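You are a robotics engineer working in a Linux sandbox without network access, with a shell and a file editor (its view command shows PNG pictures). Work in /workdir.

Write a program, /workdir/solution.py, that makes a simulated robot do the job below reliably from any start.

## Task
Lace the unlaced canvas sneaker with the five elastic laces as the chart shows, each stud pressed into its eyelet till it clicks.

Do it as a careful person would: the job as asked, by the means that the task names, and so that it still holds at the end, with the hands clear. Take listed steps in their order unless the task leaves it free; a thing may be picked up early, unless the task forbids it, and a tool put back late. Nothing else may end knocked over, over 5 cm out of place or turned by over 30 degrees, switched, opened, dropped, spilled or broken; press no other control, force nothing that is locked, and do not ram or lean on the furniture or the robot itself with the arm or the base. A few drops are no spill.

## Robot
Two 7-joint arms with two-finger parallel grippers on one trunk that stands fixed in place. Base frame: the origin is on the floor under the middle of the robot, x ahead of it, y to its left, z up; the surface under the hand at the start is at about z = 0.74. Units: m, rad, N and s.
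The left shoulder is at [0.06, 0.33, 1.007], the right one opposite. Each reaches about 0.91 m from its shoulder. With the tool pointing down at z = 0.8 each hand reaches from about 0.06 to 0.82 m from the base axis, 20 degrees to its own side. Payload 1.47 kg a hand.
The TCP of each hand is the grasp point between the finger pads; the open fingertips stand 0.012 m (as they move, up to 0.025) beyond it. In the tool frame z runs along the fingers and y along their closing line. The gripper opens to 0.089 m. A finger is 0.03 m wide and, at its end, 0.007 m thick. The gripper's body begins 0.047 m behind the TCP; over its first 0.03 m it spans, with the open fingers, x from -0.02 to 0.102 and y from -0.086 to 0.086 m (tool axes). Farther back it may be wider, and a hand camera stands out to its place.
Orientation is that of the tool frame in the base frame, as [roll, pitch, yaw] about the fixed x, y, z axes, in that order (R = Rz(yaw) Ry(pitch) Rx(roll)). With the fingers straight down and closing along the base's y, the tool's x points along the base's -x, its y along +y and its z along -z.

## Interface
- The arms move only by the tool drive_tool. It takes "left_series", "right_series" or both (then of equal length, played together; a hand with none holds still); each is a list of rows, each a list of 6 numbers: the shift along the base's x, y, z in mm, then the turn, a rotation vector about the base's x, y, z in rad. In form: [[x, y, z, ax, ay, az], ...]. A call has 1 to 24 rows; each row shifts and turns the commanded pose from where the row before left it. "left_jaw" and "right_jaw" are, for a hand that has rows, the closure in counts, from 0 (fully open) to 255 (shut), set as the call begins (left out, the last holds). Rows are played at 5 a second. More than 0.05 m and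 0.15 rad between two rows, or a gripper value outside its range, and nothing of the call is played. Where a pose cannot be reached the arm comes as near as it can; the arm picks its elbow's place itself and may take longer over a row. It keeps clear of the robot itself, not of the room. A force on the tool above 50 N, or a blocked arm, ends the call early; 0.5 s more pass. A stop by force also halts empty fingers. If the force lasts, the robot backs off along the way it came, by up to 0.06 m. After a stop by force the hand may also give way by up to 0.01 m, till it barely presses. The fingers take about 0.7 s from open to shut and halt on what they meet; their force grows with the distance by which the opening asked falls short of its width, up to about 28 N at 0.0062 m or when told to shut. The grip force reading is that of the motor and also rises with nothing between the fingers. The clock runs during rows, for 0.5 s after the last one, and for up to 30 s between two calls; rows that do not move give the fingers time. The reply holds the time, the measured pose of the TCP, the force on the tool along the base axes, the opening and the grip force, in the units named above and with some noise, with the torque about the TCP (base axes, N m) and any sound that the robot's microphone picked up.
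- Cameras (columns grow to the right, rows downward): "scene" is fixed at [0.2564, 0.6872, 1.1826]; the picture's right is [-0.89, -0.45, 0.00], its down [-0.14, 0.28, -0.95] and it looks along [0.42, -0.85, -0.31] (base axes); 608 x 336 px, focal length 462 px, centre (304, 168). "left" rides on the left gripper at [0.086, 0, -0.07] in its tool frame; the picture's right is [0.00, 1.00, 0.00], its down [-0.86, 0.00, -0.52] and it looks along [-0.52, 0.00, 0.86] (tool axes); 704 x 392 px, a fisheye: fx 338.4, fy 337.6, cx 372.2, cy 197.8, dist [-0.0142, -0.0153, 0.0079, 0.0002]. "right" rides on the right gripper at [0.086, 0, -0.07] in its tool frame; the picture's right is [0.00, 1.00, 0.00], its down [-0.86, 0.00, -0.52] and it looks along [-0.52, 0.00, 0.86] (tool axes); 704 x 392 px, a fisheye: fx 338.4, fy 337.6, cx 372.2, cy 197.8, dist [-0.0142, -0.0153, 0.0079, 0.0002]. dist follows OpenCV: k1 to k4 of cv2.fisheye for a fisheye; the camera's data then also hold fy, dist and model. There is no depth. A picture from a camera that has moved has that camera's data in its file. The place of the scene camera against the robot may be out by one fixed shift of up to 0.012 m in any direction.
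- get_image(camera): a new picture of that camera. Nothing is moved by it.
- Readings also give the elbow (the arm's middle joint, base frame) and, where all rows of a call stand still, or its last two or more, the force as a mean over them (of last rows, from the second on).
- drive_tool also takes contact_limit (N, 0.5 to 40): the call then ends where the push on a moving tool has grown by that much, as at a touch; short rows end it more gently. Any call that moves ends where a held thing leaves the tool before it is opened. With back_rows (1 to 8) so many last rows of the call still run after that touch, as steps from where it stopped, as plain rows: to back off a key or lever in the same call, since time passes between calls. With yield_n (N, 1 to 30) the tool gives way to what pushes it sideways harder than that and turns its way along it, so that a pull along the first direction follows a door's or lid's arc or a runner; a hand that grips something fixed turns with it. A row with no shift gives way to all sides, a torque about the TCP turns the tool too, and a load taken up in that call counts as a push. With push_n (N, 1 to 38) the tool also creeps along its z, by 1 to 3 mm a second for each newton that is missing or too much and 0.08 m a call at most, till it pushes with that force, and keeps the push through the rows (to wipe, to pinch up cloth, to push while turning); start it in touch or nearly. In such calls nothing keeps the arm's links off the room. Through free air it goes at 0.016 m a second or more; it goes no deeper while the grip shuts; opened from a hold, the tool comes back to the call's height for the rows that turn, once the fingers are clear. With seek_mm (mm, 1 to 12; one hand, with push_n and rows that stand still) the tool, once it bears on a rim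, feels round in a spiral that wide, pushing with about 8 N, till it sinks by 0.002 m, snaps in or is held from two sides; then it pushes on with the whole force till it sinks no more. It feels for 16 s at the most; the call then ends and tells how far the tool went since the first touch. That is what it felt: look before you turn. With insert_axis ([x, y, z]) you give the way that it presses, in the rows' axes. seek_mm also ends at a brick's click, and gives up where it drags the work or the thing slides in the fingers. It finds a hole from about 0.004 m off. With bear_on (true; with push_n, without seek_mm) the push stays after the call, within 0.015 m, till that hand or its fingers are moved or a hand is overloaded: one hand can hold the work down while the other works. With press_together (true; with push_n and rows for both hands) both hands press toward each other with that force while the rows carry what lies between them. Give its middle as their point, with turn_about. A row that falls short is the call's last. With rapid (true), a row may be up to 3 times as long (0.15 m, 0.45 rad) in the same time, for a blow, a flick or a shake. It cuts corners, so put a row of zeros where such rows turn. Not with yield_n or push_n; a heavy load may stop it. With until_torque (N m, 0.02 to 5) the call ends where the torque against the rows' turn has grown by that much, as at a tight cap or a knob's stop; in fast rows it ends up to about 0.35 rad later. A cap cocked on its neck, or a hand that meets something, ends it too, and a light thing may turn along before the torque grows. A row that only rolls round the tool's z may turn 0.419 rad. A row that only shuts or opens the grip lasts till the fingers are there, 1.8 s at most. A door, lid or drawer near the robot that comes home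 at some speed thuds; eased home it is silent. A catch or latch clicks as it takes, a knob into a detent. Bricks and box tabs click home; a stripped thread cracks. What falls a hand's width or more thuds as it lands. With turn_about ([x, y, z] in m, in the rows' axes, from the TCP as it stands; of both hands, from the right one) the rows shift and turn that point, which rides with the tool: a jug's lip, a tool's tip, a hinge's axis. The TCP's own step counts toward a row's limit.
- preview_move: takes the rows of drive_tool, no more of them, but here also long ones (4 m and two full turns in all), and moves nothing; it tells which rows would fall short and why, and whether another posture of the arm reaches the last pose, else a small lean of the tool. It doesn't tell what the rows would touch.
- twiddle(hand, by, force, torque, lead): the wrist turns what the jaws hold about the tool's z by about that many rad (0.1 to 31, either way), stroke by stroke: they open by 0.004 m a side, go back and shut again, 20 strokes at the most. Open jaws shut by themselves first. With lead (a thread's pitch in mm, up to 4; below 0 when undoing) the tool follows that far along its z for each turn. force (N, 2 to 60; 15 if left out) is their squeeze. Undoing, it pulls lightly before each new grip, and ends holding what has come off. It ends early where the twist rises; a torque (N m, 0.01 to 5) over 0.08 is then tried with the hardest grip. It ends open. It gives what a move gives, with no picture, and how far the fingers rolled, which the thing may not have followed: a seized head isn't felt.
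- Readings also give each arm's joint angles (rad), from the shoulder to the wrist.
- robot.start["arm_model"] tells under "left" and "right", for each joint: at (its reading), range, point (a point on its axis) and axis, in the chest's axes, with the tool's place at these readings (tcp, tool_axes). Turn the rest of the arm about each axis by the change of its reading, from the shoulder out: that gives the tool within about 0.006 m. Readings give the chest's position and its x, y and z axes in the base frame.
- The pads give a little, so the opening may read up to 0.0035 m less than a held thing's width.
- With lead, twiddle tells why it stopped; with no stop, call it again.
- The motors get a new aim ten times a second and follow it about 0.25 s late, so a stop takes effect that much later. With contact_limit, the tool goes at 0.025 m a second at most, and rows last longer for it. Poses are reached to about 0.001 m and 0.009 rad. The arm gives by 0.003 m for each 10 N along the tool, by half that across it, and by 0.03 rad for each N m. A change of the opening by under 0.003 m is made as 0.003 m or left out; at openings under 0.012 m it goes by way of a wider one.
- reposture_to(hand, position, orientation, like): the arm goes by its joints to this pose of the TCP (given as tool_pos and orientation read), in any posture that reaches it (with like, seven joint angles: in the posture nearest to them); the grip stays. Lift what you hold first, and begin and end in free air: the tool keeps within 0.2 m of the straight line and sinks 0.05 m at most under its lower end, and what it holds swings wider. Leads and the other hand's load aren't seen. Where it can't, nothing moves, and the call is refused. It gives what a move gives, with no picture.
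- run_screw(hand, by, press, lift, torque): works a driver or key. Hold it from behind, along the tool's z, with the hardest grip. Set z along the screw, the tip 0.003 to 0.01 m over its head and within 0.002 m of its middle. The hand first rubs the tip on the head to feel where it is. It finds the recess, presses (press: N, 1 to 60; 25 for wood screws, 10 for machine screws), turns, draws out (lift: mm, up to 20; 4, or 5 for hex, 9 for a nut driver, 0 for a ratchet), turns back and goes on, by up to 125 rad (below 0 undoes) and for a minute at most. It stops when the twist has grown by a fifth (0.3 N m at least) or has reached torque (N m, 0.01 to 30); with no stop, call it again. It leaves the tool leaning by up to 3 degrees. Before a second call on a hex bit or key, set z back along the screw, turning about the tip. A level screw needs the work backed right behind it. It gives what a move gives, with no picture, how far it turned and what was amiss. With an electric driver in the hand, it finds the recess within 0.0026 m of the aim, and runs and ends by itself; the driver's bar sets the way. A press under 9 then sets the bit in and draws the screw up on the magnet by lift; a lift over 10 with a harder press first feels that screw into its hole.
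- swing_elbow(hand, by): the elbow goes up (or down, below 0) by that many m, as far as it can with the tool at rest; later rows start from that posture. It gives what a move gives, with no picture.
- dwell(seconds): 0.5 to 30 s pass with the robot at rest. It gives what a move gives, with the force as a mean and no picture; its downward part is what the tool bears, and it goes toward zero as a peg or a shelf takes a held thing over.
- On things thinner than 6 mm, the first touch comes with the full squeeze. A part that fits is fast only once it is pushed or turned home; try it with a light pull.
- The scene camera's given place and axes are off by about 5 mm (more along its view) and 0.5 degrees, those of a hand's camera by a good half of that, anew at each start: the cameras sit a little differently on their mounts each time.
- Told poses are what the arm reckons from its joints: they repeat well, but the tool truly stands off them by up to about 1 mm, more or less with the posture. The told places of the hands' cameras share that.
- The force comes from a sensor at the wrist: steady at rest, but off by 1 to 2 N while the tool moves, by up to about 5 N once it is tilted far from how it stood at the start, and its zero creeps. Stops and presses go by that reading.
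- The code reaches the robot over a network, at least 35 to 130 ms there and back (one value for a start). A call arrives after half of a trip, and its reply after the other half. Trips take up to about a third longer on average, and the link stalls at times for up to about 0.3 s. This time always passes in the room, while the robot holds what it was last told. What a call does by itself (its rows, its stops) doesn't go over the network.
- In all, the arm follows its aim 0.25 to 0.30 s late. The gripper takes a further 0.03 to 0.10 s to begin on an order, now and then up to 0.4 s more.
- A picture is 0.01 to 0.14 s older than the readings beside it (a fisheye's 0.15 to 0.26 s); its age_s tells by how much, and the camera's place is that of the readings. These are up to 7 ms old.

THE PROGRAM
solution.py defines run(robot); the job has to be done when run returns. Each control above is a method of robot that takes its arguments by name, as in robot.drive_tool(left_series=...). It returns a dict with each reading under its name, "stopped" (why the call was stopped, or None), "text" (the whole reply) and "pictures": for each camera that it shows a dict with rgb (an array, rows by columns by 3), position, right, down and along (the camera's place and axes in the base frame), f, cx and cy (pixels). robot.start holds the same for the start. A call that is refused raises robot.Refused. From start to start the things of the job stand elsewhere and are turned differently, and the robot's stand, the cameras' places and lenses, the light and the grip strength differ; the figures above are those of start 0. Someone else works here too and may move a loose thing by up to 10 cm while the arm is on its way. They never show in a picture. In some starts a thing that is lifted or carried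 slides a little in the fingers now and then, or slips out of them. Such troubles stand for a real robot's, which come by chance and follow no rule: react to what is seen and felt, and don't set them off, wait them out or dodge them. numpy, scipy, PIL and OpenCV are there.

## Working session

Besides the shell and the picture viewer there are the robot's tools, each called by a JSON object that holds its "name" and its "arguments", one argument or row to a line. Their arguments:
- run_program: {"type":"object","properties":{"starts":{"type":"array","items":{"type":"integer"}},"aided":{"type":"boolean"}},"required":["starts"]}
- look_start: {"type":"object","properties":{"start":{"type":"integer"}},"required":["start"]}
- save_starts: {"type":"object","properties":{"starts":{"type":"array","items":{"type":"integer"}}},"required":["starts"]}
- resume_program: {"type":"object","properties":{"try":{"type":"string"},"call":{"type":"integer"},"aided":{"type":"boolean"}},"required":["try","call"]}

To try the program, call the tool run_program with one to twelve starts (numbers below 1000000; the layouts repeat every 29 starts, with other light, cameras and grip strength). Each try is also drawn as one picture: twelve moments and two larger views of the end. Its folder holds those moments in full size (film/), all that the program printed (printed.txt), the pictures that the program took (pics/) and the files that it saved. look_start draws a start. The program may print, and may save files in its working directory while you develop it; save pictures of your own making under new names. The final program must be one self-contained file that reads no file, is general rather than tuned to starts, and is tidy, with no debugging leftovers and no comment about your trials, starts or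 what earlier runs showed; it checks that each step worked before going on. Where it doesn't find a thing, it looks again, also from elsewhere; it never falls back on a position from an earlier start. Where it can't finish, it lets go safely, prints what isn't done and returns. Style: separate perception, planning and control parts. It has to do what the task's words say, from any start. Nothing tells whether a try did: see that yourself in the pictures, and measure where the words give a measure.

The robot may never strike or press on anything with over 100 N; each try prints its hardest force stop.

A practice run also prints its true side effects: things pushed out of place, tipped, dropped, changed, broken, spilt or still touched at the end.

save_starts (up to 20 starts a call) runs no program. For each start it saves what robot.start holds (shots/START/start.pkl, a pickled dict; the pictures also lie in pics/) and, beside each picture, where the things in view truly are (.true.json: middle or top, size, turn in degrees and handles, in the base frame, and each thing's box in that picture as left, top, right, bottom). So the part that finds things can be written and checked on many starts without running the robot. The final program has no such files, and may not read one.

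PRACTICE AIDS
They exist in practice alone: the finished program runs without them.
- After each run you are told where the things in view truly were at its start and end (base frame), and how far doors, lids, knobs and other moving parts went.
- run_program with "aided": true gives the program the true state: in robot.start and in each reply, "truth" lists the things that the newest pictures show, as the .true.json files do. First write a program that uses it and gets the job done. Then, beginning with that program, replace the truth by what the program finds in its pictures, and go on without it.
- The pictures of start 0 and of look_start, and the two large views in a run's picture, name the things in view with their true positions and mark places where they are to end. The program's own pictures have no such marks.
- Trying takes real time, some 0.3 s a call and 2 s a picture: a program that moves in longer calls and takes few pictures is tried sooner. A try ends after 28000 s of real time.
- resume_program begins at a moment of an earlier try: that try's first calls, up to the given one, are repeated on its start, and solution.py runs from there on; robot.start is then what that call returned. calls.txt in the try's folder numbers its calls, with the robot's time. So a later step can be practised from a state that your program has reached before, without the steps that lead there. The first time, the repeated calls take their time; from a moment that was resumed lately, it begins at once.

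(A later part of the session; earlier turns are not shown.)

```bash
cd /workdir && cat build.sh && wc -l src/* dev/*.py && cat src/a_head.py src/b_perc.py
```

```text
#!/bin/bash
cd /workdir; cat src/[a-e]_*.py dev/rec.py > solution.py; for a in "$@"; do echo "$a" >> solution.py; done; python3 -c "import solution"
   68 src/a_head.py
  185 src/b_perc.py
  117 src/c_plan.py
   89 src/d_ctrl.py
  186 src/e_job.py
   14 dev/P.py
   90 dev/base.py
   20 dev/chk.py
   27 dev/e1.py
   17 dev/e10.py
   31 dev/e11.py
   27 dev/e12.py
   24 dev/e13.py
   25 dev/e14.py
   21 dev/e2.py
   29 dev/e3.py
   37 dev/e4.py
   22 dev/e5.py
   21 dev/e6.py
   23 dev/e7.py
   24 dev/e8.py
   37 dev/e9.py
   21 dev/fitk.py
   22 dev/fitk2.py
   29 dev/geo.py
   14 dev/grip.py
    6 dev/hand.py
   15 dev/kin.py
   12 dev/mont.py
   23 dev/ov.py
   37 dev/rec.py
   18 dev/sheet.py
   56 dev/study.py
   18 dev/summ.py
   10 dev/t1.py
   17 dev/t2.py
   19 dev/t3.py
   31 dev/tri.py
   66 dev/tri2.py
   61 dev/two.py
 1609 total
"""Lace the unlaced sneaker with the five elastic laces, as the chart shows."""
import itertools
from collections import namedtuple

import cv2
import numpy as np
from scipy.optimize import least_squares, minimize
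from scipy.spatial.transform import Rotation

MM = 0.001
DEG = np.pi / 180
UP = np.array([0.0, 0.0, 1.0])
HANDS = ("left", "right")
SIDE = {"left": 1, "right": -1}
OTHER = {"left": "right", "right": "left"}

TABLE = 0.74
WORK_AREA = np.array([[0.36, -0.44], [0.96, 0.38]])
NUDGE_RANGE = 0.14
TOP_RADIUS, HEAD_HEIGHT, PIN_LENGTH = 4.65 * MM, 10 * MM, 8 * MM
BOARD = 16 * MM
CAMERA_MOUNT = np.array([86, 0, -70]) * MM
CORNER = np.array([-15, 0, 24.5]) * MM


def unit(v):
    v = np.asarray(v, float)
    return v / np.linalg.norm(v, axis=-1, keepdims=True)


def turn(rotation_vector):
    return Rotation.from_rotvec(rotation_vector).as_matrix()


def across(normal):
    """Two unit vectors that span the plane with this normal."""
    first = unit(np.cross([0, 1, 0] if abs(normal[1]) < 0.9 else UP, normal))
    return np.array([first, np.cross(normal, first)])


class Place(namedtuple("Place", "x y heading")):
    """Where a thing stands on the table."""

    def vector(self, v):
        return np.asarray(v) @ turn(UP * self.heading).T

    def point(self, p):
        return self.vector(p) + [self.x, self.y, TABLE]

    def local(self, p):
        return (np.asarray(p) - [self.x, self.y, TABLE]) @ turn(UP * self.heading)


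def eyelet(row, side):
    """Middle and outward axis of an eyelet in the shoe's frame (x to the toe, row 0 first)."""
    middle = np.array([59.2 - 19.27 * row, 25.2 * side, 57.6 + 3.07 * row]) * MM
    return middle, unit([np.tan(9 * DEG), side * np.tan(8 * DEG), 1])


def socket(slot, side):
    """Where a stud's head rests, in the holder's frame (the cords bow towards +x)."""
    return np.array([(34 * slot - 74) * MM, 25.9 * side * MM, BOARD])


EYELETS = list(itertools.product(range(5), (1, -1)))

# The chart, from the toe on: the rows of the left and right stud. A later lace lies over an earlier one.
CHART = ((0, 0), (1, 2), (2, 1), (3, 4), (4, 3))


# ---------------------------------------------------------------- perception

class View:
    """A hand camera's picture, addressed by points of the base frame."""

    def __init__(self, picture, position):
        self.image = picture["rgb"].astype(np.float32)
        u, _, vt = np.linalg.svd(np.c_[picture["right"], picture["down"], picture["along"]])
        self.axes = u @ vt
        self.position = np.asarray(position)
        self.focal = np.array([picture["f"], picture["fy"]])
        self.centre = np.array([picture["cx"], picture["cy"]])
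        self.distortion = np.r_[picture["dist"][::-1], 1]

    def pixels(self, points):
        q = (points - self.position) @ self.axes
        radius = np.maximum(np.hypot(q[..., 0], q[..., 1]), 1e-9)
        angle = np.minimum(np.arctan2(radius, q[..., 2]), 1.5)
        bent = angle * np.polyval(self.distortion, angle ** 2)
        return self.centre + self.focal * q[..., :2] * (bent / radius)[..., None]

    def shows(self, points, margin=4):
        uv = self.pixels(points)
        size = np.array(self.image.shape[1::-1])
        return (np.all((uv > margin) & (uv < size - 1 - margin), axis=-1)
                & (np.linalg.norm((uv - self.centre) / self.focal, axis=-1) < 1.0))

    def colours(self, points):
        uv = self.pixels(points).astype(np.float32)
        rows = uv.reshape(len(uv), -1, 2)
        found = cv2.remap(self.image, rows, None, cv2.INTER_LINEAR, borderMode=cv2.BORDER_REPLICATE)
        return found.reshape(uv.shape[:-1] + (3,))

    def on_plane(self, points, origin, normal):
        """Where the lines of sight through the points meet a plane."""
        rays = points - self.position
        return self.position + rays * ((origin - self.position) @ normal / (rays @ normal))[..., None]


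def blueness(rgb):
    return (rgb[..., 2] - rgb[..., 0]) / (rgb[..., 2] + rgb[..., 0] + 30)


def paleness(rgb):
    return np.log(rgb.min(-1) + 15)


def ring_mean(image, inner, outer):
    span = np.arange(-int(outer), int(outer) + 1)
    radius = np.hypot(*np.meshgrid(span, span))
    kernel = ((radius >= inner) & (radius <= outer)).astype(np.float32)
    return cv2.filter2D(image, -1, kernel / kernel.sum())


class PlanView:
    """A picture as seen from straight above at one height, a pixel to the millimetre."""

    def __init__(self, view, height):
        self.view, self.level = view, UP * (TABLE + height)
        xs, ys = (np.arange(low, high, MM) for low, high in zip(*WORK_AREA))
        points = np.stack([*np.meshgrid(xs, ys), np.full((len(ys), len(xs)), TABLE + height)], -1)
        rgb = view.colours(points)
        self.blue, self.pale, self.seen = blueness(rgb), paleness(rgb), view.shows(points)

    def answer(self, values, full):
        """A map of where a feature shows, from 0 to 1."""
        return self, cv2.GaussianBlur(np.clip(values / full, 0, 1).astype(np.float32) * self.seen, (0, 0), 1.0)

    def spread(self, answer, point):
        """The answer at a point of a thing, for each place of that thing on a 2 mm grid."""
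        x, y = (self.view.on_plane(point, self.level, UP)[:2] - WORK_AREA[0]) / MM
        k = 2 * (self.view.position[2] - self.level[2]) / (self.view.position[2] - point[2])
        return cv2.warpAffine(answer, np.array([[k, 0, x], [0, k, y]]), (answer.shape[1] // 2, answer.shape[0] // 2),
                              flags=cv2.WARP_INVERSE_MAP)


def best_place(features, near=None):
    """The place at which a thing's features, each (answers of all pictures, point), show best, and how well."""
    best = (None, -1)
    allowed = 1
    for heading in np.arange(-180, 180, 3) * DEG:
        origin = Place(*WORK_AREA[0], heading)
        total = sum(np.max([plan.spread(answer, origin.point(point)) for plan, answer in answers], axis=0)
                    for answers, point in features) / len(features)
        if near is not None and np.isscalar(allowed):
            at = (np.array(near[:2]) - WORK_AREA[0]) / (2 * MM)
            allowed = cv2.circle(np.zeros_like(total), (int(at[0]), int(at[1])), int(NUDGE_RANGE / (2 * MM)), 1, -1)
        _, score, _, at = cv2.minMaxLoc(total * allowed)
        if score > best[1]:
            best = (Place(*(WORK_AREA[0] + np.array(at) * 2 * MM), heading), score)
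    return best


def find_shoe(views, filled, near=None):
    """Rough place of the shoe, by its free eyelets, the studs in the others and its toe."""
    holes, heads, cloth, bare = [], [], [], []
    for plan in (PlanView(view, 66 * MM) for view in views):
        around = ring_mean(plan.blue, 5, 7)
        holes.append(plan.answer((around - ring_mean(plan.blue, 0, 2.5)) * np.clip(around / 0.08, 0, 1), 0.12))
        heads.append(plan.answer(ring_mean(plan.blue, 9, 12) - ring_mean(plan.blue, 0, 4.5), 0.12))
        cloth.append(plan.answer(ring_mean(plan.blue, 0, 3), 0.1))
        bare.append(plan.answer(-ring_mean(plan.blue, 0, 3), 0.1))
    features = [(cloth, np.array([95, 0, 48]) * MM), (cloth, np.array([122, 0, 38]) * MM),
                (bare, np.array([148, 0, 22]) * MM)]
    for key in EYELETS:
        point, axis = eyelet(*key)
        features.append((heads, point + axis * 0.7 * HEAD_HEIGHT) if key in filled else (holes, point))
    return best_place(features, near)


def find_holder(views, slots, near=None):
    """Rough place of the holder, by the laces left in it and the sockets of the others."""
    heads, cords, holes = [], [], []
    for plan in (PlanView(view, BOARD + 5 * MM) for view in views):
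        tint = ring_mean(plan.blue, 8, 13) / np.median(plan.blue[plan.seen])
        wooden = np.clip(np.minimum(tint - 0.15, 0.95 - tint) / 0.15, 0, 1)
        disc = cv2.erode(cv2.GaussianBlur(plan.pale, (0, 0), 0.7), cv2.getStructuringElement(cv2.MORPH_ELLIPSE, (6, 6)))
        heads.append(plan.answer(cv2.dilate(disc - ring_mean(plan.pale, 6.5, 9), None) * wooden, 0.25))
        cords.append(plan.answer((ring_mean(plan.pale, 0, 1.5) - ring_mean(plan.pale, 4, 7)) * wooden, 0.4))
        holes.append(plan.answer((ring_mean(plan.pale, 4, 7) - ring_mean(plan.pale, 0, 1.5)) * wooden, 0.35))
    features = []
    for slot in range(len(CHART)):
        if slot in slots:
            features += [(heads, socket(slot, side) + UP * HEAD_HEIGHT) for side in (1, -1)]
            features.append((cords, socket(slot, 0) + np.array([13, 0, 2]) * MM))
        else:
            features += [(holes, socket(slot, side)) for side in (1, -1)]
    return best_place(features, near)


def locate_eyelet(view, guess, axis):
    """Middle of the patch without blue near the guess, or None if it is no free eyelet."""
    span = np.arange(-7, 7.01, 0.25) * MM
    offsets = np.stack(np.meshgrid(span, span), -1)
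    radius = np.linalg.norm(offsets, axis=-1) / MM
    plane, middle = across(axis), guess
    for _ in range(8):
        blue = blueness(view.colours(middle + offsets @ plane))
        canvas, hole = np.median(blue[(radius > 5) & (radius < 6.5)]), np.median(blue[radius < 3])
        if canvas - hole < 0.06 or canvas < 0.05:
            return None
        bare = np.clip((canvas - blue) / (canvas - hole) * 2 - 0.5, 0, 1)
        weight = bare * np.clip(5.3 - radius, 0, 1)
        middle = middle + (weight[..., None] * offsets).sum((0, 1)) / weight.sum() @ plane
    clean = bare[radius < 3].mean() > 0.85 and bare[(radius > 4.8) & (radius < 5.8)].mean() < 0.15
    return middle if clean and view.shows(middle, 15) and np.linalg.norm(middle - guess) < 4 * MM else None


def locate_head(view, guess, axis, reach):
    """Middle of a stud's flat top within reach of the guess, and how sharply it stands out (0 to 1)."""
    angles = np.arange(0, 360, 10) * DEG
    circle = np.c_[np.cos(angles), np.sin(angles)]
    plane, middle = across(axis), guess
    for half, step in ((reach, 0.5 * MM), (0.5 * MM, 0.1 * MM)):
        span = np.arange(-half, half + step / 2, step)
        trials = middle + np.stack(np.meshgrid(span, span), -1).reshape(-1, 2) @ plane
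        inside, outside = (paleness(view.colours(trials[:, None] + (TOP_RADIUS + d) * circle @ plane))
                           for d in (-0.55 * MM, 0.55 * MM))
        scores = np.tanh((inside - outside) / 0.5).mean(1)
        middle = trials[scores.argmax()]
    return middle, scores.max()


def camera_offset(view, tool_position, tool_axes, gap):
    """How far the camera sits off its told place (tool axes), from the outline of the fingertips."""
    edges = []
    for s in (1, -1):
        edges += [((15, s * (gap / MM / 2 + y), 24.5), (0.6, 0, 0.45)) for y in np.linspace(2.8, 6.2, 8)]
        edges += [((15, s * (gap / MM / 2 + 7), z), (0, s, 0)) for z in np.linspace(15, 23, 8)]
        edges += [((x, s * gap / MM / 2, 23.5), (0, -s, 0)) for x in np.linspace(0, 12, 8)]
    points, outward = (np.array(part) for part in zip(*edges))
    points, outward = tool_position + points * MM @ tool_axes.T, unit(outward) @ tool_axes.T

    def contrast(shifts, width):
        moved = points - (np.atleast_2d(shifts) * MM @ view.axes.T)[:, None]
        outside, inside = (view.colours(moved + s * width * outward).max(-1) for s in (1, -1))
        return np.tanh((outside - inside) / 80).mean(1)

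    grid = np.array(list(itertools.product(np.arange(-7, 7.1, 0.5), np.arange(-7, 7.1, 0.5), range(-9, 10, 3))))
    shift = grid[contrast(grid, 0.6 * MM).argmax()]
    fit = minimize(lambda s: -contrast(s, 0.35 * MM)[0], shift, method="Nelder-Mead",
                   options={"initial_simplex": shift + np.r_[np.zeros((1, 3)), np.diag([0.3, 0.3, 2])], "xatol": 0.02})
    return tool_axes.T @ view.axes @ fit.x * MM, -fit.fun
```

```bash
cd /workdir && cat src/c_plan.py src/d_ctrl.py src/e_job.py dev/rec.py
```

```text
# ------------------------------------------------------------------ planning

LEAN = 55 * DEG
ARM_REACH = 0.645
SHOULDER = {hand: np.array([0.06, 0.33 * side, 1.007]) for hand, side in SIDE.items()}

# Boxes (low corner, high corner) around the hand, in tool axes from the fingers' lower corner, and around the shoe.
HAND_BOXES = np.array([[[x0, -y, z0], [x1, y, z1]] for x0, x1, y, z0, z1 in (
    (-15, 15, 16, 11.5, 24.5), (-15, 15, 23, -18, 11.5), (-13, 13, 36, -32, -18), (-13, 13, 57, -62, -32),
    (-24, 24, 55, -90, -50), (-37, 37, 50, -150, -90), (-60, -33, 22, -119, -78), (70, 110, 19, -102, -58),
    (30, 80, 8, -128, -85), (-40, 40, 40, -290, -150))]) * MM - CORNER
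SHOE_BOXES = np.array([[[x0, -y, 0], [x1, y, z]] for x0, x1, y, z in (
    (-141, 141, 52, 38), (-141, 80, 45, 55), (-141, -30, 42, 82), (-30, 66, 33, 75))]) * MM

# A hand's pose: where the lower corner of its fingertips is, and its axes.
Pose = namedtuple("Pose", "tip axes")


def leaning(azimuth, axis=UP, lean=LEAN):
    """Tool axes that lean back from a stud's axis, camera on top, fingers towards the azimuth."""
    ahead = np.array([np.cos(azimuth), np.sin(azimuth), 0])
    ahead = unit(ahead - axis * (ahead @ axis))
    z = np.sin(lean) * ahead - np.cos(lean) * axis
    x = np.cos(lean) * ahead + np.sin(lean) * axis
    return np.c_[x, np.cross(z, x), z]


def edge_points(boxes, step=0.02):
    points = []
    for low, high in boxes:
        counts = np.ceil((high - low) / step).astype(int) + 1
        grid = np.array(list(itertools.product(*(np.linspace(0, 1, n) for n in counts))))
        points.append(low + grid[(grid % 1 == 0).sum(1) >= 2] * (high - low))
    return np.vstack(points)


HAND_POINTS = edge_points(HAND_BOXES)


def box_distance(points, boxes):
    outside = np.maximum(boxes[:, 0] - points[:, None], points[:, None] - boxes[:, 1])
    return (np.linalg.norm(np.maximum(outside, 0), axis=2) + np.minimum(outside.max(2), 0)).min()


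def hand_room(a, b):
    return min(box_distance((HAND_POINTS @ p.axes.T + p.tip - q.tip) @ q.axes, HAND_BOXES) for p, q in ((a, b), (b, a)))


def shoe_room(pose, shoe):
    return box_distance(shoe.local(HAND_POINTS @ pose.axes.T + pose.tip), SHOE_BOXES)


def spare_reach(hand, pose):
    wrist = pose.tip - pose.axes @ CORNER - 0.247 * pose.axes[:, 2] - SHOULDER[hand]
    along = wrist @ pose.axes[:, 2]
    return ARM_REACH - np.hypot(along, np.sqrt(wrist @ wrist - along ** 2) - 0.076)


def plan_pair(tips, stud_axes, azimuths, shoe=None):
    """Poses of both hands at two studs with the most room, and that room. Azimuths come best first."""
    options = {}
    for hand in HANDS:
        options[hand] = []
        for rank, azimuth in enumerate(azimuths[hand]):
            pose = Pose(tips[hand], leaning(azimuth, stud_axes[hand]))
            room = min(spare_reach(hand, pose) / 2, 12 * MM if shoe is None else shoe_room(pose, shoe))
            options[hand].append((room, rank, pose))
    best = (-np.inf, None, None)
    for left, right in itertools.product(options["left"], options["right"]):
        dislike = (left[1] + right[1]) * 0.3 * MM
        room = min(left[0], right[0], 12 * MM)
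        if room - dislike > best[0]:
            room = min(room, hand_room(left[2], right[2]))
            if room - dislike > best[0]:
                best = (room - dislike, {"left": left[2], "right": right[2]}, room)
    return best[1:]


def plan_pick(holder, slot, shoe):
    sides = {hand: SIDE[hand] * (1 if np.cos(holder.heading) > 0 else -1) for hand in HANDS}
    tips = {hand: holder.point(socket(slot, sides[hand])) + UP * 3 * MM for hand in HANDS}
    spread = np.array(sorted(range(-20, 111, 10), key=lambda a: abs(a - 48))) * DEG
    return plan_pair(tips, dict.fromkeys(HANDS, UP), {hand: -SIDE[hand] * spread for hand in HANDS}, shoe)


def plan_place(shoe, rows):
    spots = {hand: eyelet(row, SIDE[hand]) for hand, row in zip(HANDS, rows)}
    spread = np.array([45, 40, 50, 35, 30, 55, 25, 20, 60]) * DEG
    return plan_pair({hand: shoe.point(spots[hand][0]) for hand in HANDS},
                     {hand: shoe.vector(spots[hand][1]) for hand in HANDS},
                     {hand: shoe.heading - SIDE[hand] * spread for hand in HANDS})


def shifted(poses, shift):
    return {hand: Pose(pose.tip + shift, pose.axes) for hand, pose in poses.items()}


def stud_axis(pose):
    return pose.axes @ [np.sin(LEAN), 0, -np.cos(LEAN)]


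def path(starts, goals, step, angle_step):
    """Evenly spaced poses up to the goals. Two hands swing about their middle, keeping their distance."""
    turns = {hand: Rotation.from_matrix(goals[hand].axes @ starts[hand].axes.T).as_rotvec() for hand in goals}
    count = max(1, *(int(np.ceil(max(np.linalg.norm(goals[hand].tip - starts[hand].tip) / step,
                                     np.linalg.norm(turns[hand]) / angle_step))) for hand in goals))
    poses = []
    for part in np.arange(1, count + 1) / count:
        tips = {hand: starts[hand].tip + part * (goals[hand].tip - starts[hand].tip) for hand in goals}
        if len(goals) == 2:
            spans = [np.linalg.norm(ends["left"].tip - ends["right"].tip) for ends in (starts, goals)]
            middle, line = (tips["left"] + tips["right"]) / 2, unit(tips["left"] - tips["right"])
            tips = {hand: middle + SIDE[hand] * line * np.interp(part, (0, 1), spans) / 2 for hand in goals}
        poses.append({hand: Pose(tips[hand], turn(turns[hand] * part) @ starts[hand].axes) for hand in goals})
    return poses


# ------------------------------------------------------------------- control

JAW_WIDE, JAW_READY, JAW_LOOSE, JAW_SHUT = 0, 195, 203, 255
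JOINT_GIVE = np.array([0.8, 0.76, 1.05, 1.2, 4.0, 2.25, 2.0]) * MM
TOOL_GIVE = np.array([0.14, 0.14, 0.33]) * MM


class Trouble(Exception):
    """A step did not work out."""


class Arms:
    """Both arms: commanded and measured poses, forces, sounds and pictures."""

    def __init__(self, robot):
        self.robot, self.reading = robot, robot.start
        self.aim = {hand: self.pose(hand) for hand in HANDS}
        self.camera_offset = {hand: np.zeros(3) for hand in HANDS}
        self.snaps = 0

    def tool(self, hand):
        return (np.array(self.reading[hand + "_tool_pos"]),
                Rotation.from_euler("xyz", self.reading[hand + "_orientation"]).as_matrix())

    def pose(self, hand):
        position, axes = self.tool(hand)
        return Pose(position + axes @ CORNER, axes)

    def force(self, hand):
        return np.array(self.reading.get(hand + "_mean force", self.reading[hand + "_wrist_force"]))

    def gap(self, hand):
        return self.reading[hand + "_finger_gap"]

    def look(self, hand):
        picture = self.robot.get_image(camera=hand)["pictures"][hand]
        position, axes = self.tool(hand)
        return View(picture, position + axes @ (CAMERA_MOUNT + self.camera_offset[hand]))

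    def give(self, hand):
        """How far the fingertips yield to a force on them, as a matrix in m/N."""
        model, chest = self.robot.start["arm_model"][hand], np.array(self.reading["chest position"])
        pose, rotation, shift, levers = self.pose(hand), np.eye(3), np.zeros(3), []
        for axis, point, rest, angle in zip(unit(model["axis"]), np.array(model["point"]), model["at"],
                                            self.reading[hand + "_joint angles"]):
            levers.append(np.cross(rotation @ axis, pose.tip - (rotation @ point + shift + chest)))
            joint = turn(axis * (angle - rest))
            shift, rotation = rotation @ (point - joint @ point) + shift, rotation @ joint
        levers = np.array(levers)
        return levers.T * JOINT_GIVE @ levers + pose.axes * TOOL_GIVE @ pose.axes.T

    def move(self, goals, jaws=None, step=0.025, angle_step=0.11, rest=2, **limits):
        """Drive to the goals and rest there for some rows. False if the robot stopped on the way."""
        poses = path(self.aim, goals, step, angle_step) + [goals] * rest
        for first in range(0, len(poses), 24):
            orders = {hand + "_jaw": jaw for hand, jaw in (jaws or {}).items()}
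            for hand in goals:
                chain = [self.aim[hand]] + [both[hand] for both in poses[first:first + 24]]
                orders[hand + "_series"] = [
                    [*((b.tip - a.tip - (b.axes - a.axes) @ CORNER) / MM).tolist(),
                     *Rotation.from_matrix(b.axes @ a.axes.T).as_rotvec().tolist()] for a, b in zip(chain, chain[1:])]
                self.aim[hand] = chain[-1]
            self.reading = self.robot.drive_tool(**orders, **limits)
            self.snaps += any(line.startswith("heard") and "snap" in line for line in self.reading["text"].splitlines())
            if self.reading["stopped"]:
                self.aim.update({hand: self.pose(hand) for hand in goals})
                return False
        return True

    def go(self, goals, jaws=None, **pace):
        """Move through free air and make sure of having arrived."""
        if not self.move(goals, jaws, **pace):
            raise Trouble("a move was stopped: %s" % self.reading["stopped"])
        for hand, goal in goals.items():
            if np.linalg.norm(self.pose(hand).tip - goal.tip) > 4 * MM:
                raise Trouble("the %s hand fell short of its place" % hand)

    def jaws(self, hands, jaw):
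        self.move({hand: self.aim[hand] for hand in hands}, dict.fromkeys(hands, jaw), rest=3)

    def push(self, hand, spot, axis, zero, force, sink):
        """Bear on what is under the fingertips with this force, straight along the axis through the spot."""
        tip = self.pose(hand).tip
        wanted = spot + axis * ((tip - spot) @ axis - sink)
        shift = wanted - tip - self.give(hand) @ (axis * force - (self.force(hand) - zero))
        self.move({hand: Pose(self.aim[hand].tip + shift, self.aim[hand].axes)}, step=2.5 * MM)
        return (self.pose(hand).tip - spot) @ axis, (self.force(hand) - zero) @ axis


# ------------------------------------------------------------------- the job

TRAVEL_HEIGHT = 0.125
GRIP_HEIGHT = 3 * MM
ALL_HEADINGS = np.arange(-180, 180, 3) * DEG


def moved(a, b):
    return np.hypot(a.x - b.x, a.y - b.y) + 0.08 * abs(np.sin((a.heading - b.heading) / 2)) * 2


def at_height(poses, height):
    return shifted(poses, UP * (TABLE + height - min(pose.tip[2] for pose in poses.values())))


class Job:
    def __init__(self, robot):
        self.arms = Arms(robot)
        self.shoe = self.holder = None
        self.slots = list(range(5))
        self.filled = []

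    def prepare(self):
        arms = self.arms
        for azimuth, x, lean in ((105, 0.48, 10), (35, 0.50, 45)):
            arms.go({hand: Pose(np.array([x, 0.19 * SIDE[hand], TABLE + 0.2]),
                                leaning(-SIDE[hand] * azimuth * DEG, lean=lean * DEG)) for hand in HANDS},
                    dict.fromkeys(HANDS, JAW_READY))
        for hand in HANDS:
            note('calib'); arms.camera_offset[hand], score = camera_offset(arms.look(hand), *arms.tool(hand), arms.gap(hand))
            note(None, 'offset', hand, arms.camera_offset[hand] / MM, score)

    def survey(self):
        arms = self.arms
        arms.go({hand: Pose(np.array([0.60, y, TABLE + 0.19]), leaning(-SIDE[hand] * 15 * DEG, lean=38 * DEG))
                 for hand, y in zip(HANDS, (0.12, -0.11))}, dict.fromkeys(HANDS, JAW_WIDE), rest=3)
        note('survey'); views = [arms.look(hand) for hand in HANDS]
        self.shoe, score = find_shoe(views, self.filled, self.shoe); note(None, 'shoe', self.shoe, score)
        self.holder, score = find_holder(views, self.slots, self.holder); note(None, 'holder', self.holder, score)

    def pick(self, slot):
        arms = self.arms
        for _ in range(3):
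            grips, room = plan_pick(self.holder, slot, self.shoe)
            arms.go(at_height(grips, TRAVEL_HEIGHT), dict.fromkeys(HANDS, JAW_READY))
            note('holder'); view = arms.look("left")
            top = grips["left"].tip + UP * (HEAD_HEIGHT - GRIP_HEIGHT)
            found, score = locate_head(view, top, UP, 6 * MM)
            note(None, 'head', (found - top) / MM, score, 'room', room / MM)
            if score > 0.4:
                break
            self.survey()
        grips, room = plan_pick(self.holder, slot, self.shoe)
        arms.go(shifted(grips, UP * 22 * MM), rest=3)
        for reach, tag in ((6 * MM, 'hover'), (2 * MM, 'down')):
            for hand in HANDS:
                top = grips[hand].tip + UP * (HEAD_HEIGHT - GRIP_HEIGHT)
                note(tag); found, score = locate_head(arms.look(hand), top, UP, reach)
                grips[hand] = Pose(grips[hand].tip + found - top, grips[hand].axes)
                note(None, tag, hand, (found - top) / MM, score, 'tip', (arms.pose(hand).tip - grips[hand].tip) / MM)
                if score < 0.4:
                    raise Trouble("no stud under the %s hand" % hand)
            if tag == 'hover':
                arms.go(grips, step=6 * MM, rest=3)
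        for _ in range(3):
            errors = {hand: (arms.pose(hand).tip - grips[hand].tip) for hand in HANDS}
            off = [hand for hand in HANDS if np.any(np.abs(errors[hand] @ grips[hand].axes) > np.array([0.7, 0.35, 0.7]) * MM)]
            if not off:
                break
            arms.go({hand: Pose(arms.aim[hand].tip - 0.7 * errors[hand], grips[hand].axes) for hand in off})
        note(None, 'grip err', [(arms.pose(hand).tip - grips[hand].tip) @ grips[hand].axes / MM for hand in HANDS])
        arms.jaws(HANDS, JAW_SHUT)
        note(None, 'gaps', [arms.gap(hand) for hand in HANDS])
        arms.go(shifted(arms.aim, UP * 15 * MM), step=4 * MM, rest=0)
        arms.go(at_height(grips, TRAVEL_HEIGHT), rest=0)
        self.slots.remove(slot)

    def sight(self, rows):
        arms = self.arms
        for _ in range(3):
            places, room = plan_place(self.shoe, rows)
            arms.go(at_height(shifted(places, self.shoe.vector([-0.055, 0, 0])), TRAVEL_HEIGHT), step=0.02, angle_step=0.08, rest=3)
            note('sight'); views = {hand: arms.look(hand) for hand in HANDS}
            before = self.shoe
            self.shoe, score = find_shoe(views.values(), self.filled, before); note(None, 'shoe', self.shoe, score, 'room', room / MM)
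            if moved(before, self.shoe) < 8 * MM:
                break
        places, room = plan_place(self.shoe, rows)
        spots = {}
        for hand, row in zip(HANDS, rows):
            seen = {}
            for key in EYELETS:
                if key not in self.filled:
                    point, axis = eyelet(*key)
                    found = locate_eyelet(views[hand], self.shoe.point(point), self.shoe.vector(axis))
                    if found is not None:
                        seen[key] = found
            fit = least_squares(lambda p: np.concatenate([(Place(*p).point(eyelet(*key)[0]) - found)[:2] for key, found in seen.items()]),
                                self.shoe, loss="soft_l1", f_scale=0.3 * MM)
            shoe = Place(*fit.x)
            note(None, hand, shoe, len(seen), 'rms', np.sqrt(np.mean(fit.fun ** 2)) / MM, 'own', (row, SIDE[hand]) in seen and (seen[row, SIDE[hand]] - shoe.point(eyelet(row, SIDE[hand])[0])) / MM)
            pose = arms.pose(hand)
            axis = stud_axis(pose)
            top = pose.tip + axis * (HEAD_HEIGHT - GRIP_HEIGHT)
            found, score = locate_head(views[hand], top, axis, 3 * MM)
            note(None, 'held', hand, (found - top) @ pose.axes / MM, score, arms.gap(hand))
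            spots[hand] = shoe.point(eyelet(row, SIDE[hand])[0]) - places[hand].axes @ pose.axes.T @ (found - top)
        self.shoe = shoe
        return {hand: Pose(spots[hand], places[hand].axes) for hand in HANDS}

    def set_stud(self, hand, place):
        arms, axis = self.arms, stud_axis(place)
        ahead = np.cross(axis, place.axes[:, 1])
        ahead *= np.sign(ahead @ place.axes[:, 2])
        for du, dv in ((0, 0), (2, 0), (-2, 0), (0, 2), (0, -2)):
            spot = place.tip + (du * ahead + dv * place.axes[:, 1]) * MM
            arms.go({hand: Pose(spot + axis * 13.5 * MM, place.axes)}, step=2 * MM)
            zero, snaps = arms.force(hand), arms.snaps
            touch, force = arms.push(hand, spot, axis, zero, 3, 2.5 * MM)
            while force < 2 and touch > 6 * MM:
                touch, force = arms.push(hand, spot, axis, zero, 3, 1 * MM)
            note(None, 'touch', hand, touch / MM, force, (arms.pose(hand).tip - spot - axis * touch) / MM)
            height = touch
            for wanted in (8, 12):
                height, force = arms.push(hand, arms.pose(hand).tip - axis * height, axis, zero, wanted, 0.5 * MM)
                note(None, 'set', hand, height / MM, force, (arms.pose(hand).tip - spot - axis * height) / MM, arms.snaps - snaps)
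                if arms.snaps > snaps:
                    break
            caught = arms.snaps > snaps or touch - height > 0.8 * MM
            spot = arms.pose(hand).tip - axis * height
            arms.push(hand, spot, axis, zero, 1.5, 0)
            if caught:
                return Pose(spot, place.axes), arms.snaps > snaps
            note('miss'); arms.look(hand)
        raise Trouble("the %s stud does not find its eyelet" % hand)

    def press_stud(self, hand, place):
        arms, axis = self.arms, stud_axis(place)
        arms.go({hand: Pose(place.tip + axis * 18 * MM, place.axes)}, step=2 * MM)
        zero, snaps = arms.force(hand), arms.snaps
        height, force = arms.push(hand, place.tip, axis, zero, 5, 2 * MM)
        for wanted in range(12, 45, 4):
            note(None, 'press', hand, height / MM, force, (arms.pose(hand).tip - place.tip - axis * height) / MM)
            if arms.snaps > snaps or arms.reading["stopped"]:
                break
            height, force = arms.push(hand, place.tip, axis, zero, wanted, 0.3 * MM)
        note(None, 'snap', arms.snaps - snaps, arms.reading["stopped"])
        arms.move({hand: Pose(place.tip + axis * 24 * MM, place.axes)}, step=6 * MM, rest=1)
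        return arms.snaps > snaps

    def lace(self, rows):
        arms = self.arms
        self.pick(self.slots[0])
        places = self.sight(rows)
        above = {hand: Pose(place.tip + stud_axis(place) * 22 * MM, place.axes) for hand, place in places.items()}
        arms.go(shifted(above, UP * 15 * MM), step=0.015, rest=0)
        arms.go(above, step=5 * MM, rest=1)
        snapped = {}
        for hand in HANDS:
            places[hand], snapped[hand] = self.set_stud(hand, places[hand])
        arms.jaws(HANDS, JAW_LOOSE)
        arms.go({hand: Pose(place.tip + stud_axis(place) * 24 * MM, place.axes) for hand, place in places.items()}, step=4 * MM)
        for hand in HANDS:
            place, axis = places[hand], stud_axis(places[hand])
            top = place.tip + axis * (HEAD_HEIGHT + 5 * MM)
            note('set'); found, score = locate_head(arms.look(hand), top, axis, 3 * MM)
            note(None, 'standing', hand, (found - top) / MM, score)
            places[hand] = Pose(place.tip + found - top, place.axes)
        arms.jaws(HANDS, JAW_SHUT)
        for hand in HANDS:
            if not snapped[hand] and not self.press_stud(hand, places[hand]):
                raise Trouble("the %s stud did not click" % hand)
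        self.filled += [(row, SIDE[hand]) for hand, row in zip(HANDS, rows)]
        arms.go(at_height(places, TRAVEL_HEIGHT), dict.fromkeys(HANDS, JAW_READY), step=0.015)
        note('done'); arms.look("left")


def run(robot):
    job = Job(robot)
    job.prepare()
    job.survey()
    for rows in CHART[:LACES]:
        job.lace(rows)
    job.survey()


import pickle as _pk, traceback as _tb
_TAG = ['']; _LOG = []; _OUT = []; _LAST = [None]
def _f(a):
    if isinstance(a, Place): return '(%.4f %.4f %.1f)' % (a.x, a.y, a.heading/DEG)
    if isinstance(a, np.ndarray): return '['+' '.join('%.2f' % x for x in a.ravel())+']'
    if isinstance(a, (list, tuple)): return '['+' '.join(_f(x) for x in a)+']'
    if isinstance(a, (float, np.floating)): return '%.4f' % a if abs(a) < 0.03 else '%.2f' % a
    return str(a)
def note(tag, *a):
    if tag: _TAG[0] = tag
    if a: _OUT.append('%6.1f ' % _LAST[0]['time_s']+' '.join(_f(x) for x in a))
class _Rec:
    def __init__(s, robot):
        s._r = robot; s.start = robot.start; s.Refused = robot.Refused; _LAST[0] = robot.start; s.n = 0
    def __getattr__(s, name):
        def f(**k):
            r = getattr(s._r, name)(**k); s.n += 1
            if name == 'get_image':
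                p = dict(r['pictures'][k['camera']]); p.update(tag=_TAG[0], cam=k['camera'], truth=r.get('truth'), call=s.n,
                    read={a: b for a, b in _LAST[0].items() if a not in ('pictures', 'arm_model')})
                _LOG.append(p); note(None, '   pic', len(_LOG)-1, _TAG[0], k['camera'], 'call', s.n)
            elif 'left_tool_pos' in r:
                _LAST[0] = r
                x = [l for l in r['text'].split('\n') if not l.startswith(('left', 'right', 'chest', 'time', 'stops so far'))]
                if x: note(None, '   call', s.n, x)
            return r
        return f
_run = run
def run(robot):
    try:
        _run(_Rec(robot))
    except Exception:
        _OUT.append(_tb.format_exc()); print(_tb.format_exc()[-250:])
    finally:
        _pk.dump(_LOG, open('log.pkl', 'wb')); open('notes.txt', 'w').write('\n'.join(_OUT)+'\n')
```

```bash
cd /workdir && cat dev/kin.py dev/P.py dev/summ.py dev/sheet.py && ls runs | tail -20 && ls runs/018_start39 && cat runs/018_start39/notes.txt | tail -40 && head -c 1500 runs/018_start39/calls.txt
```

```text
import numpy as np, pickle
from scipy.spatial.transform import Rotation as Rot
AM=pickle.load(open('/workdir/shots/0/start.pkl','rb'))['arm_model']
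CH=np.array([0,0,1.007])
def fk(h,q,am=AM):
    m=am[h]; R=np.eye(3); t=np.zeros(3); ax=[]; pt=[]
    for a,p,q0,qi in zip(m['axis'],m['point'],m['at'],q):
        a=np.array(a)/np.linalg.norm(a); p=np.array(p)
        ax.append(R@a); pt.append(R@p+t+CH)
        r=Rot.from_rotvec(a*(qi-q0)).as_matrix()
        t=R@(p-r@p)+t; R=R@r
    return R@m['tcp']+t+CH, R@np.array(m['tool_axes']).T, np.array(ax), np.array(pt)
def jac(h,q,off=0.0):
    p,R,ax,pt=fk(h,q); p=p+R[:,2]*off
    return np.r_[np.cross(ax,p-pt).T,ax.T]
import sys,pickle,time,glob,json
sys.path.insert(0,'/workdir/dev')
exec(open('/workdir/src/a_head.py').read()+open('/workdir/src/b_perc.py').read())
np.set_printoptions(suppress=True,precision=2,linewidth=170)
def toolof(r,h): return np.array(r[h+'_tool_pos']),Rotation.from_euler('xyz',r[h+'_orientation']).as_matrix()
def mkview(p,off=np.zeros(3)):
    t,R=toolof(p['read'],p['cam']); return View(p,t+R@(CAMERA_MOUNT+off))
def shot(i,h='right'):
    s=pickle.load(open(f'/workdir/shots/{i}/start.pkl','rb')); p=dict(s['pictures'][h]); p['read']=s; p['cam']=h
    T=[]
    for f in glob.glob(f'/workdir/shots/{i}/pics/*.true.json'):
        d=json.load(open(f)); T+=d if isinstance(d,list) else d['things']
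    p['truth']=T
    return p
import sys,re,glob,numpy as np
for f in sorted(glob.glob(sys.argv[1]+'/notes.txt')):
    T=open(f).read().split('\n'); print(f.split('/')[-2])
    held=[re.findall(r'held (\w)\w+ \[(.*?)\] (\S+) (\S+)',l) for l in T]; held=[h[0] for h in held if h]
    print('  held',' '.join('%s(%.1f,%.1f)'%(h,float(v.split()[0])*0.574+float(v.split()[2])*0.819,float(v.split()[1])) for h,v,s,g in held))
    o=[];cur=None
    for l in T:
        w=l.split()
        if len(w)>3 and w[1]=='touch': cur=[w[2][0],float(w[3]),float(w[4])]; o.append(cur)
        if len(w)>3 and w[1]=='set': cur[3:]=[float(w[3]),float(w[4]),w[-1]]
    print('  set',' '.join('%s%.1f>%.1f@%.0f%s'%(c[0],c[1],c[3],c[4],'!' if c[5]!='0' else '') for c in o if len(c)>3))
    o=[];P=[]
    for l in T:
        w=l.split()
        if len(w)>3 and w[1]=='press': P.append((float(w[3]),float(w[4])))
        if len(w)>2 and w[1]=='snap': o.append('%.1f>%.1f@%.0f'%(P[0][0],P[-1][0],P[-2][1] if len(P)>1 else P[0][1])); P=[]
    print('  press',' '.join(o))
    print('  stand',' '.join('%.1f/%s'%(np.linalg.norm(np.array(v.split(),float)),s) for l in T for v,s in re.findall(r'standing \w+ \[(.*?)\] (\S+)',l)))
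import sys,pickle,cv2,numpy as np
def sheet(logf, idx, out='/workdir/dev/z.png', cols=2, scale=1.4, crop=None):
    L=pickle.load(open(logf,'rb')) if isinstance(logf,str) else logf
    ims=[]
    for i in idx:
        if i>=len(L): break
        im=L[i]['rgb'][:,:,::-1]
        if im.shape[1]!=704: im=cv2.resize(im,(704,392))
        if crop: im=im[crop[1]:crop[3],crop[0]:crop[2]]
        im=cv2.resize(im,None,fx=scale,fy=scale,interpolation=cv2.INTER_CUBIC)
        cv2.putText(im,f"{i} {L[i].get('tag','')}",(5,22),0,0.7,(0,255,255),2)
        ims.append(im)
    while len(ims)%cols: ims.append(np.zeros_like(ims[0]))
    cv2.imwrite(out,np.vstack([np.hstack(ims[k:k+cols]) for k in range(0,len(ims),cols)]))
if __name__=='__main__':
    a=sys.argv
    idx=eval(a[2]); kw=eval('dict('+(a[3] if len(a)>3 else '')+')')
    sheet(a[1],idx,**kw)
006_start28
007_start28
008_start28
009_start22
010_start28
011_start28
012_start28
013_start28
014_start28
015_start28
016_start28
017_start57
018_start29
018_start32
018_start39
018_start42
018_start43
018_start47
018_start54
018_start56
calls.txt
film
film.png
log.pkl
notes.txt
pics
printed.txt
solution.py
   7.0 offset left [-0.03 1.35 -1.07] 0.72
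   7.0    pic 1 calib right call 4
   7.0 offset right [-2.93 -1.48 3.15] 0.58
   9.7    pic 2 survey left call 6
   9.7    pic 3 survey right call 7
   9.7 shoe (0.7020 -0.1460 15.0) 0.92
   9.7 holder (0.5740 0.0760 12.0) 0.84
  16.6    pic 4 holder left call 9
  16.6 head [-3.10 -3.50 0.00] 0.84 room 12.00
  18.7    pic 5 hover left call 11
  18.7 hover left [-3.30 -3.20 0.00] 0.94 tip [3.23 3.37 21.68]
  18.7    pic 6 hover right call 12
  18.7 hover right [-3.30 -2.10 0.00] 0.91 tip [2.62 1.87 21.96]
  20.8    pic 7 down left call 14
  20.8 down left [-0.10 0.20 0.00] 0.96 tip [0.13 0.37 0.48]
  20.8    pic 8 down right call 15
  20.8 down right [0.30 0.00 0.00] 0.94 tip [-0.28 0.17 0.56]
  20.8 grip err [[0.22 -0.24 -0.53] [0.40 -0.31 -0.41]]
  22.6 gaps [0.0116 0.0116]
  29.6    pic 9 sight left call 20
  29.6    pic 10 sight right call 21
  29.6 shoe (0.7020 -0.1460 15.0) 0.82 room 11.76
  29.6 left (0.7028 -0.1472 14.9) 5 rms 0.20 own [-0.14 -0.26 0.20]
  29.6 held left [0.35 -0.13 0.51] 0.88 0.0116
  29.6 right (0.7013 -0.1456 14.4) 6 rms 0.24 own [-0.25 0.13 0.18]
  29.6 held right [0.06 4.06 0.08] 0.22 0.0116
Traceback (most recent call last):
  File "solution.py", line 678, in run
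    _run(_Rec(robot))
    ~~~~^^^^^^^^^^^^^
  File "solution.py", line 644, in run
    job.lace(rows)
    ~~~~~~~~^^^^^^
  File "solution.py", line 617, in lace
    arms.go(shifted(above, UP * 15 * MM), step=0.015, rest=0)
    ~~~~~~~^^^^^^^^^^^^^^^^^^^^^^^^^^^^^^^^^^^^^^^^^^^^^^^^^^
  File "solution.py", line 448, in go
    raise Trouble("the %s hand fell short of its place" % hand)
<run_path>.Trouble: the left hand fell short of its place

1 3.4 s drive_tool
2 7.0 s drive_tool
3 7.1 s get_image
4 7.2 s get_image
5 9.7 s drive_tool
6 9.8 s get_image
7 9.8 s get_image
8 16.6 s drive_tool
9 16.6 s get_image
10 18.7 s drive_tool
11 18.7 s get_image
12 18.8 s get_image
13 20.8 s drive_tool
14 20.9 s get_image
15 21.0 s get_image
16 22.6 s drive_tool
17 24.0 s drive_tool
18 25.4 s drive_tool
19 29.6 s drive_tool
20 29.6 s get_image
21 29.7 s get_image
22 34.0 s drive_tool
```

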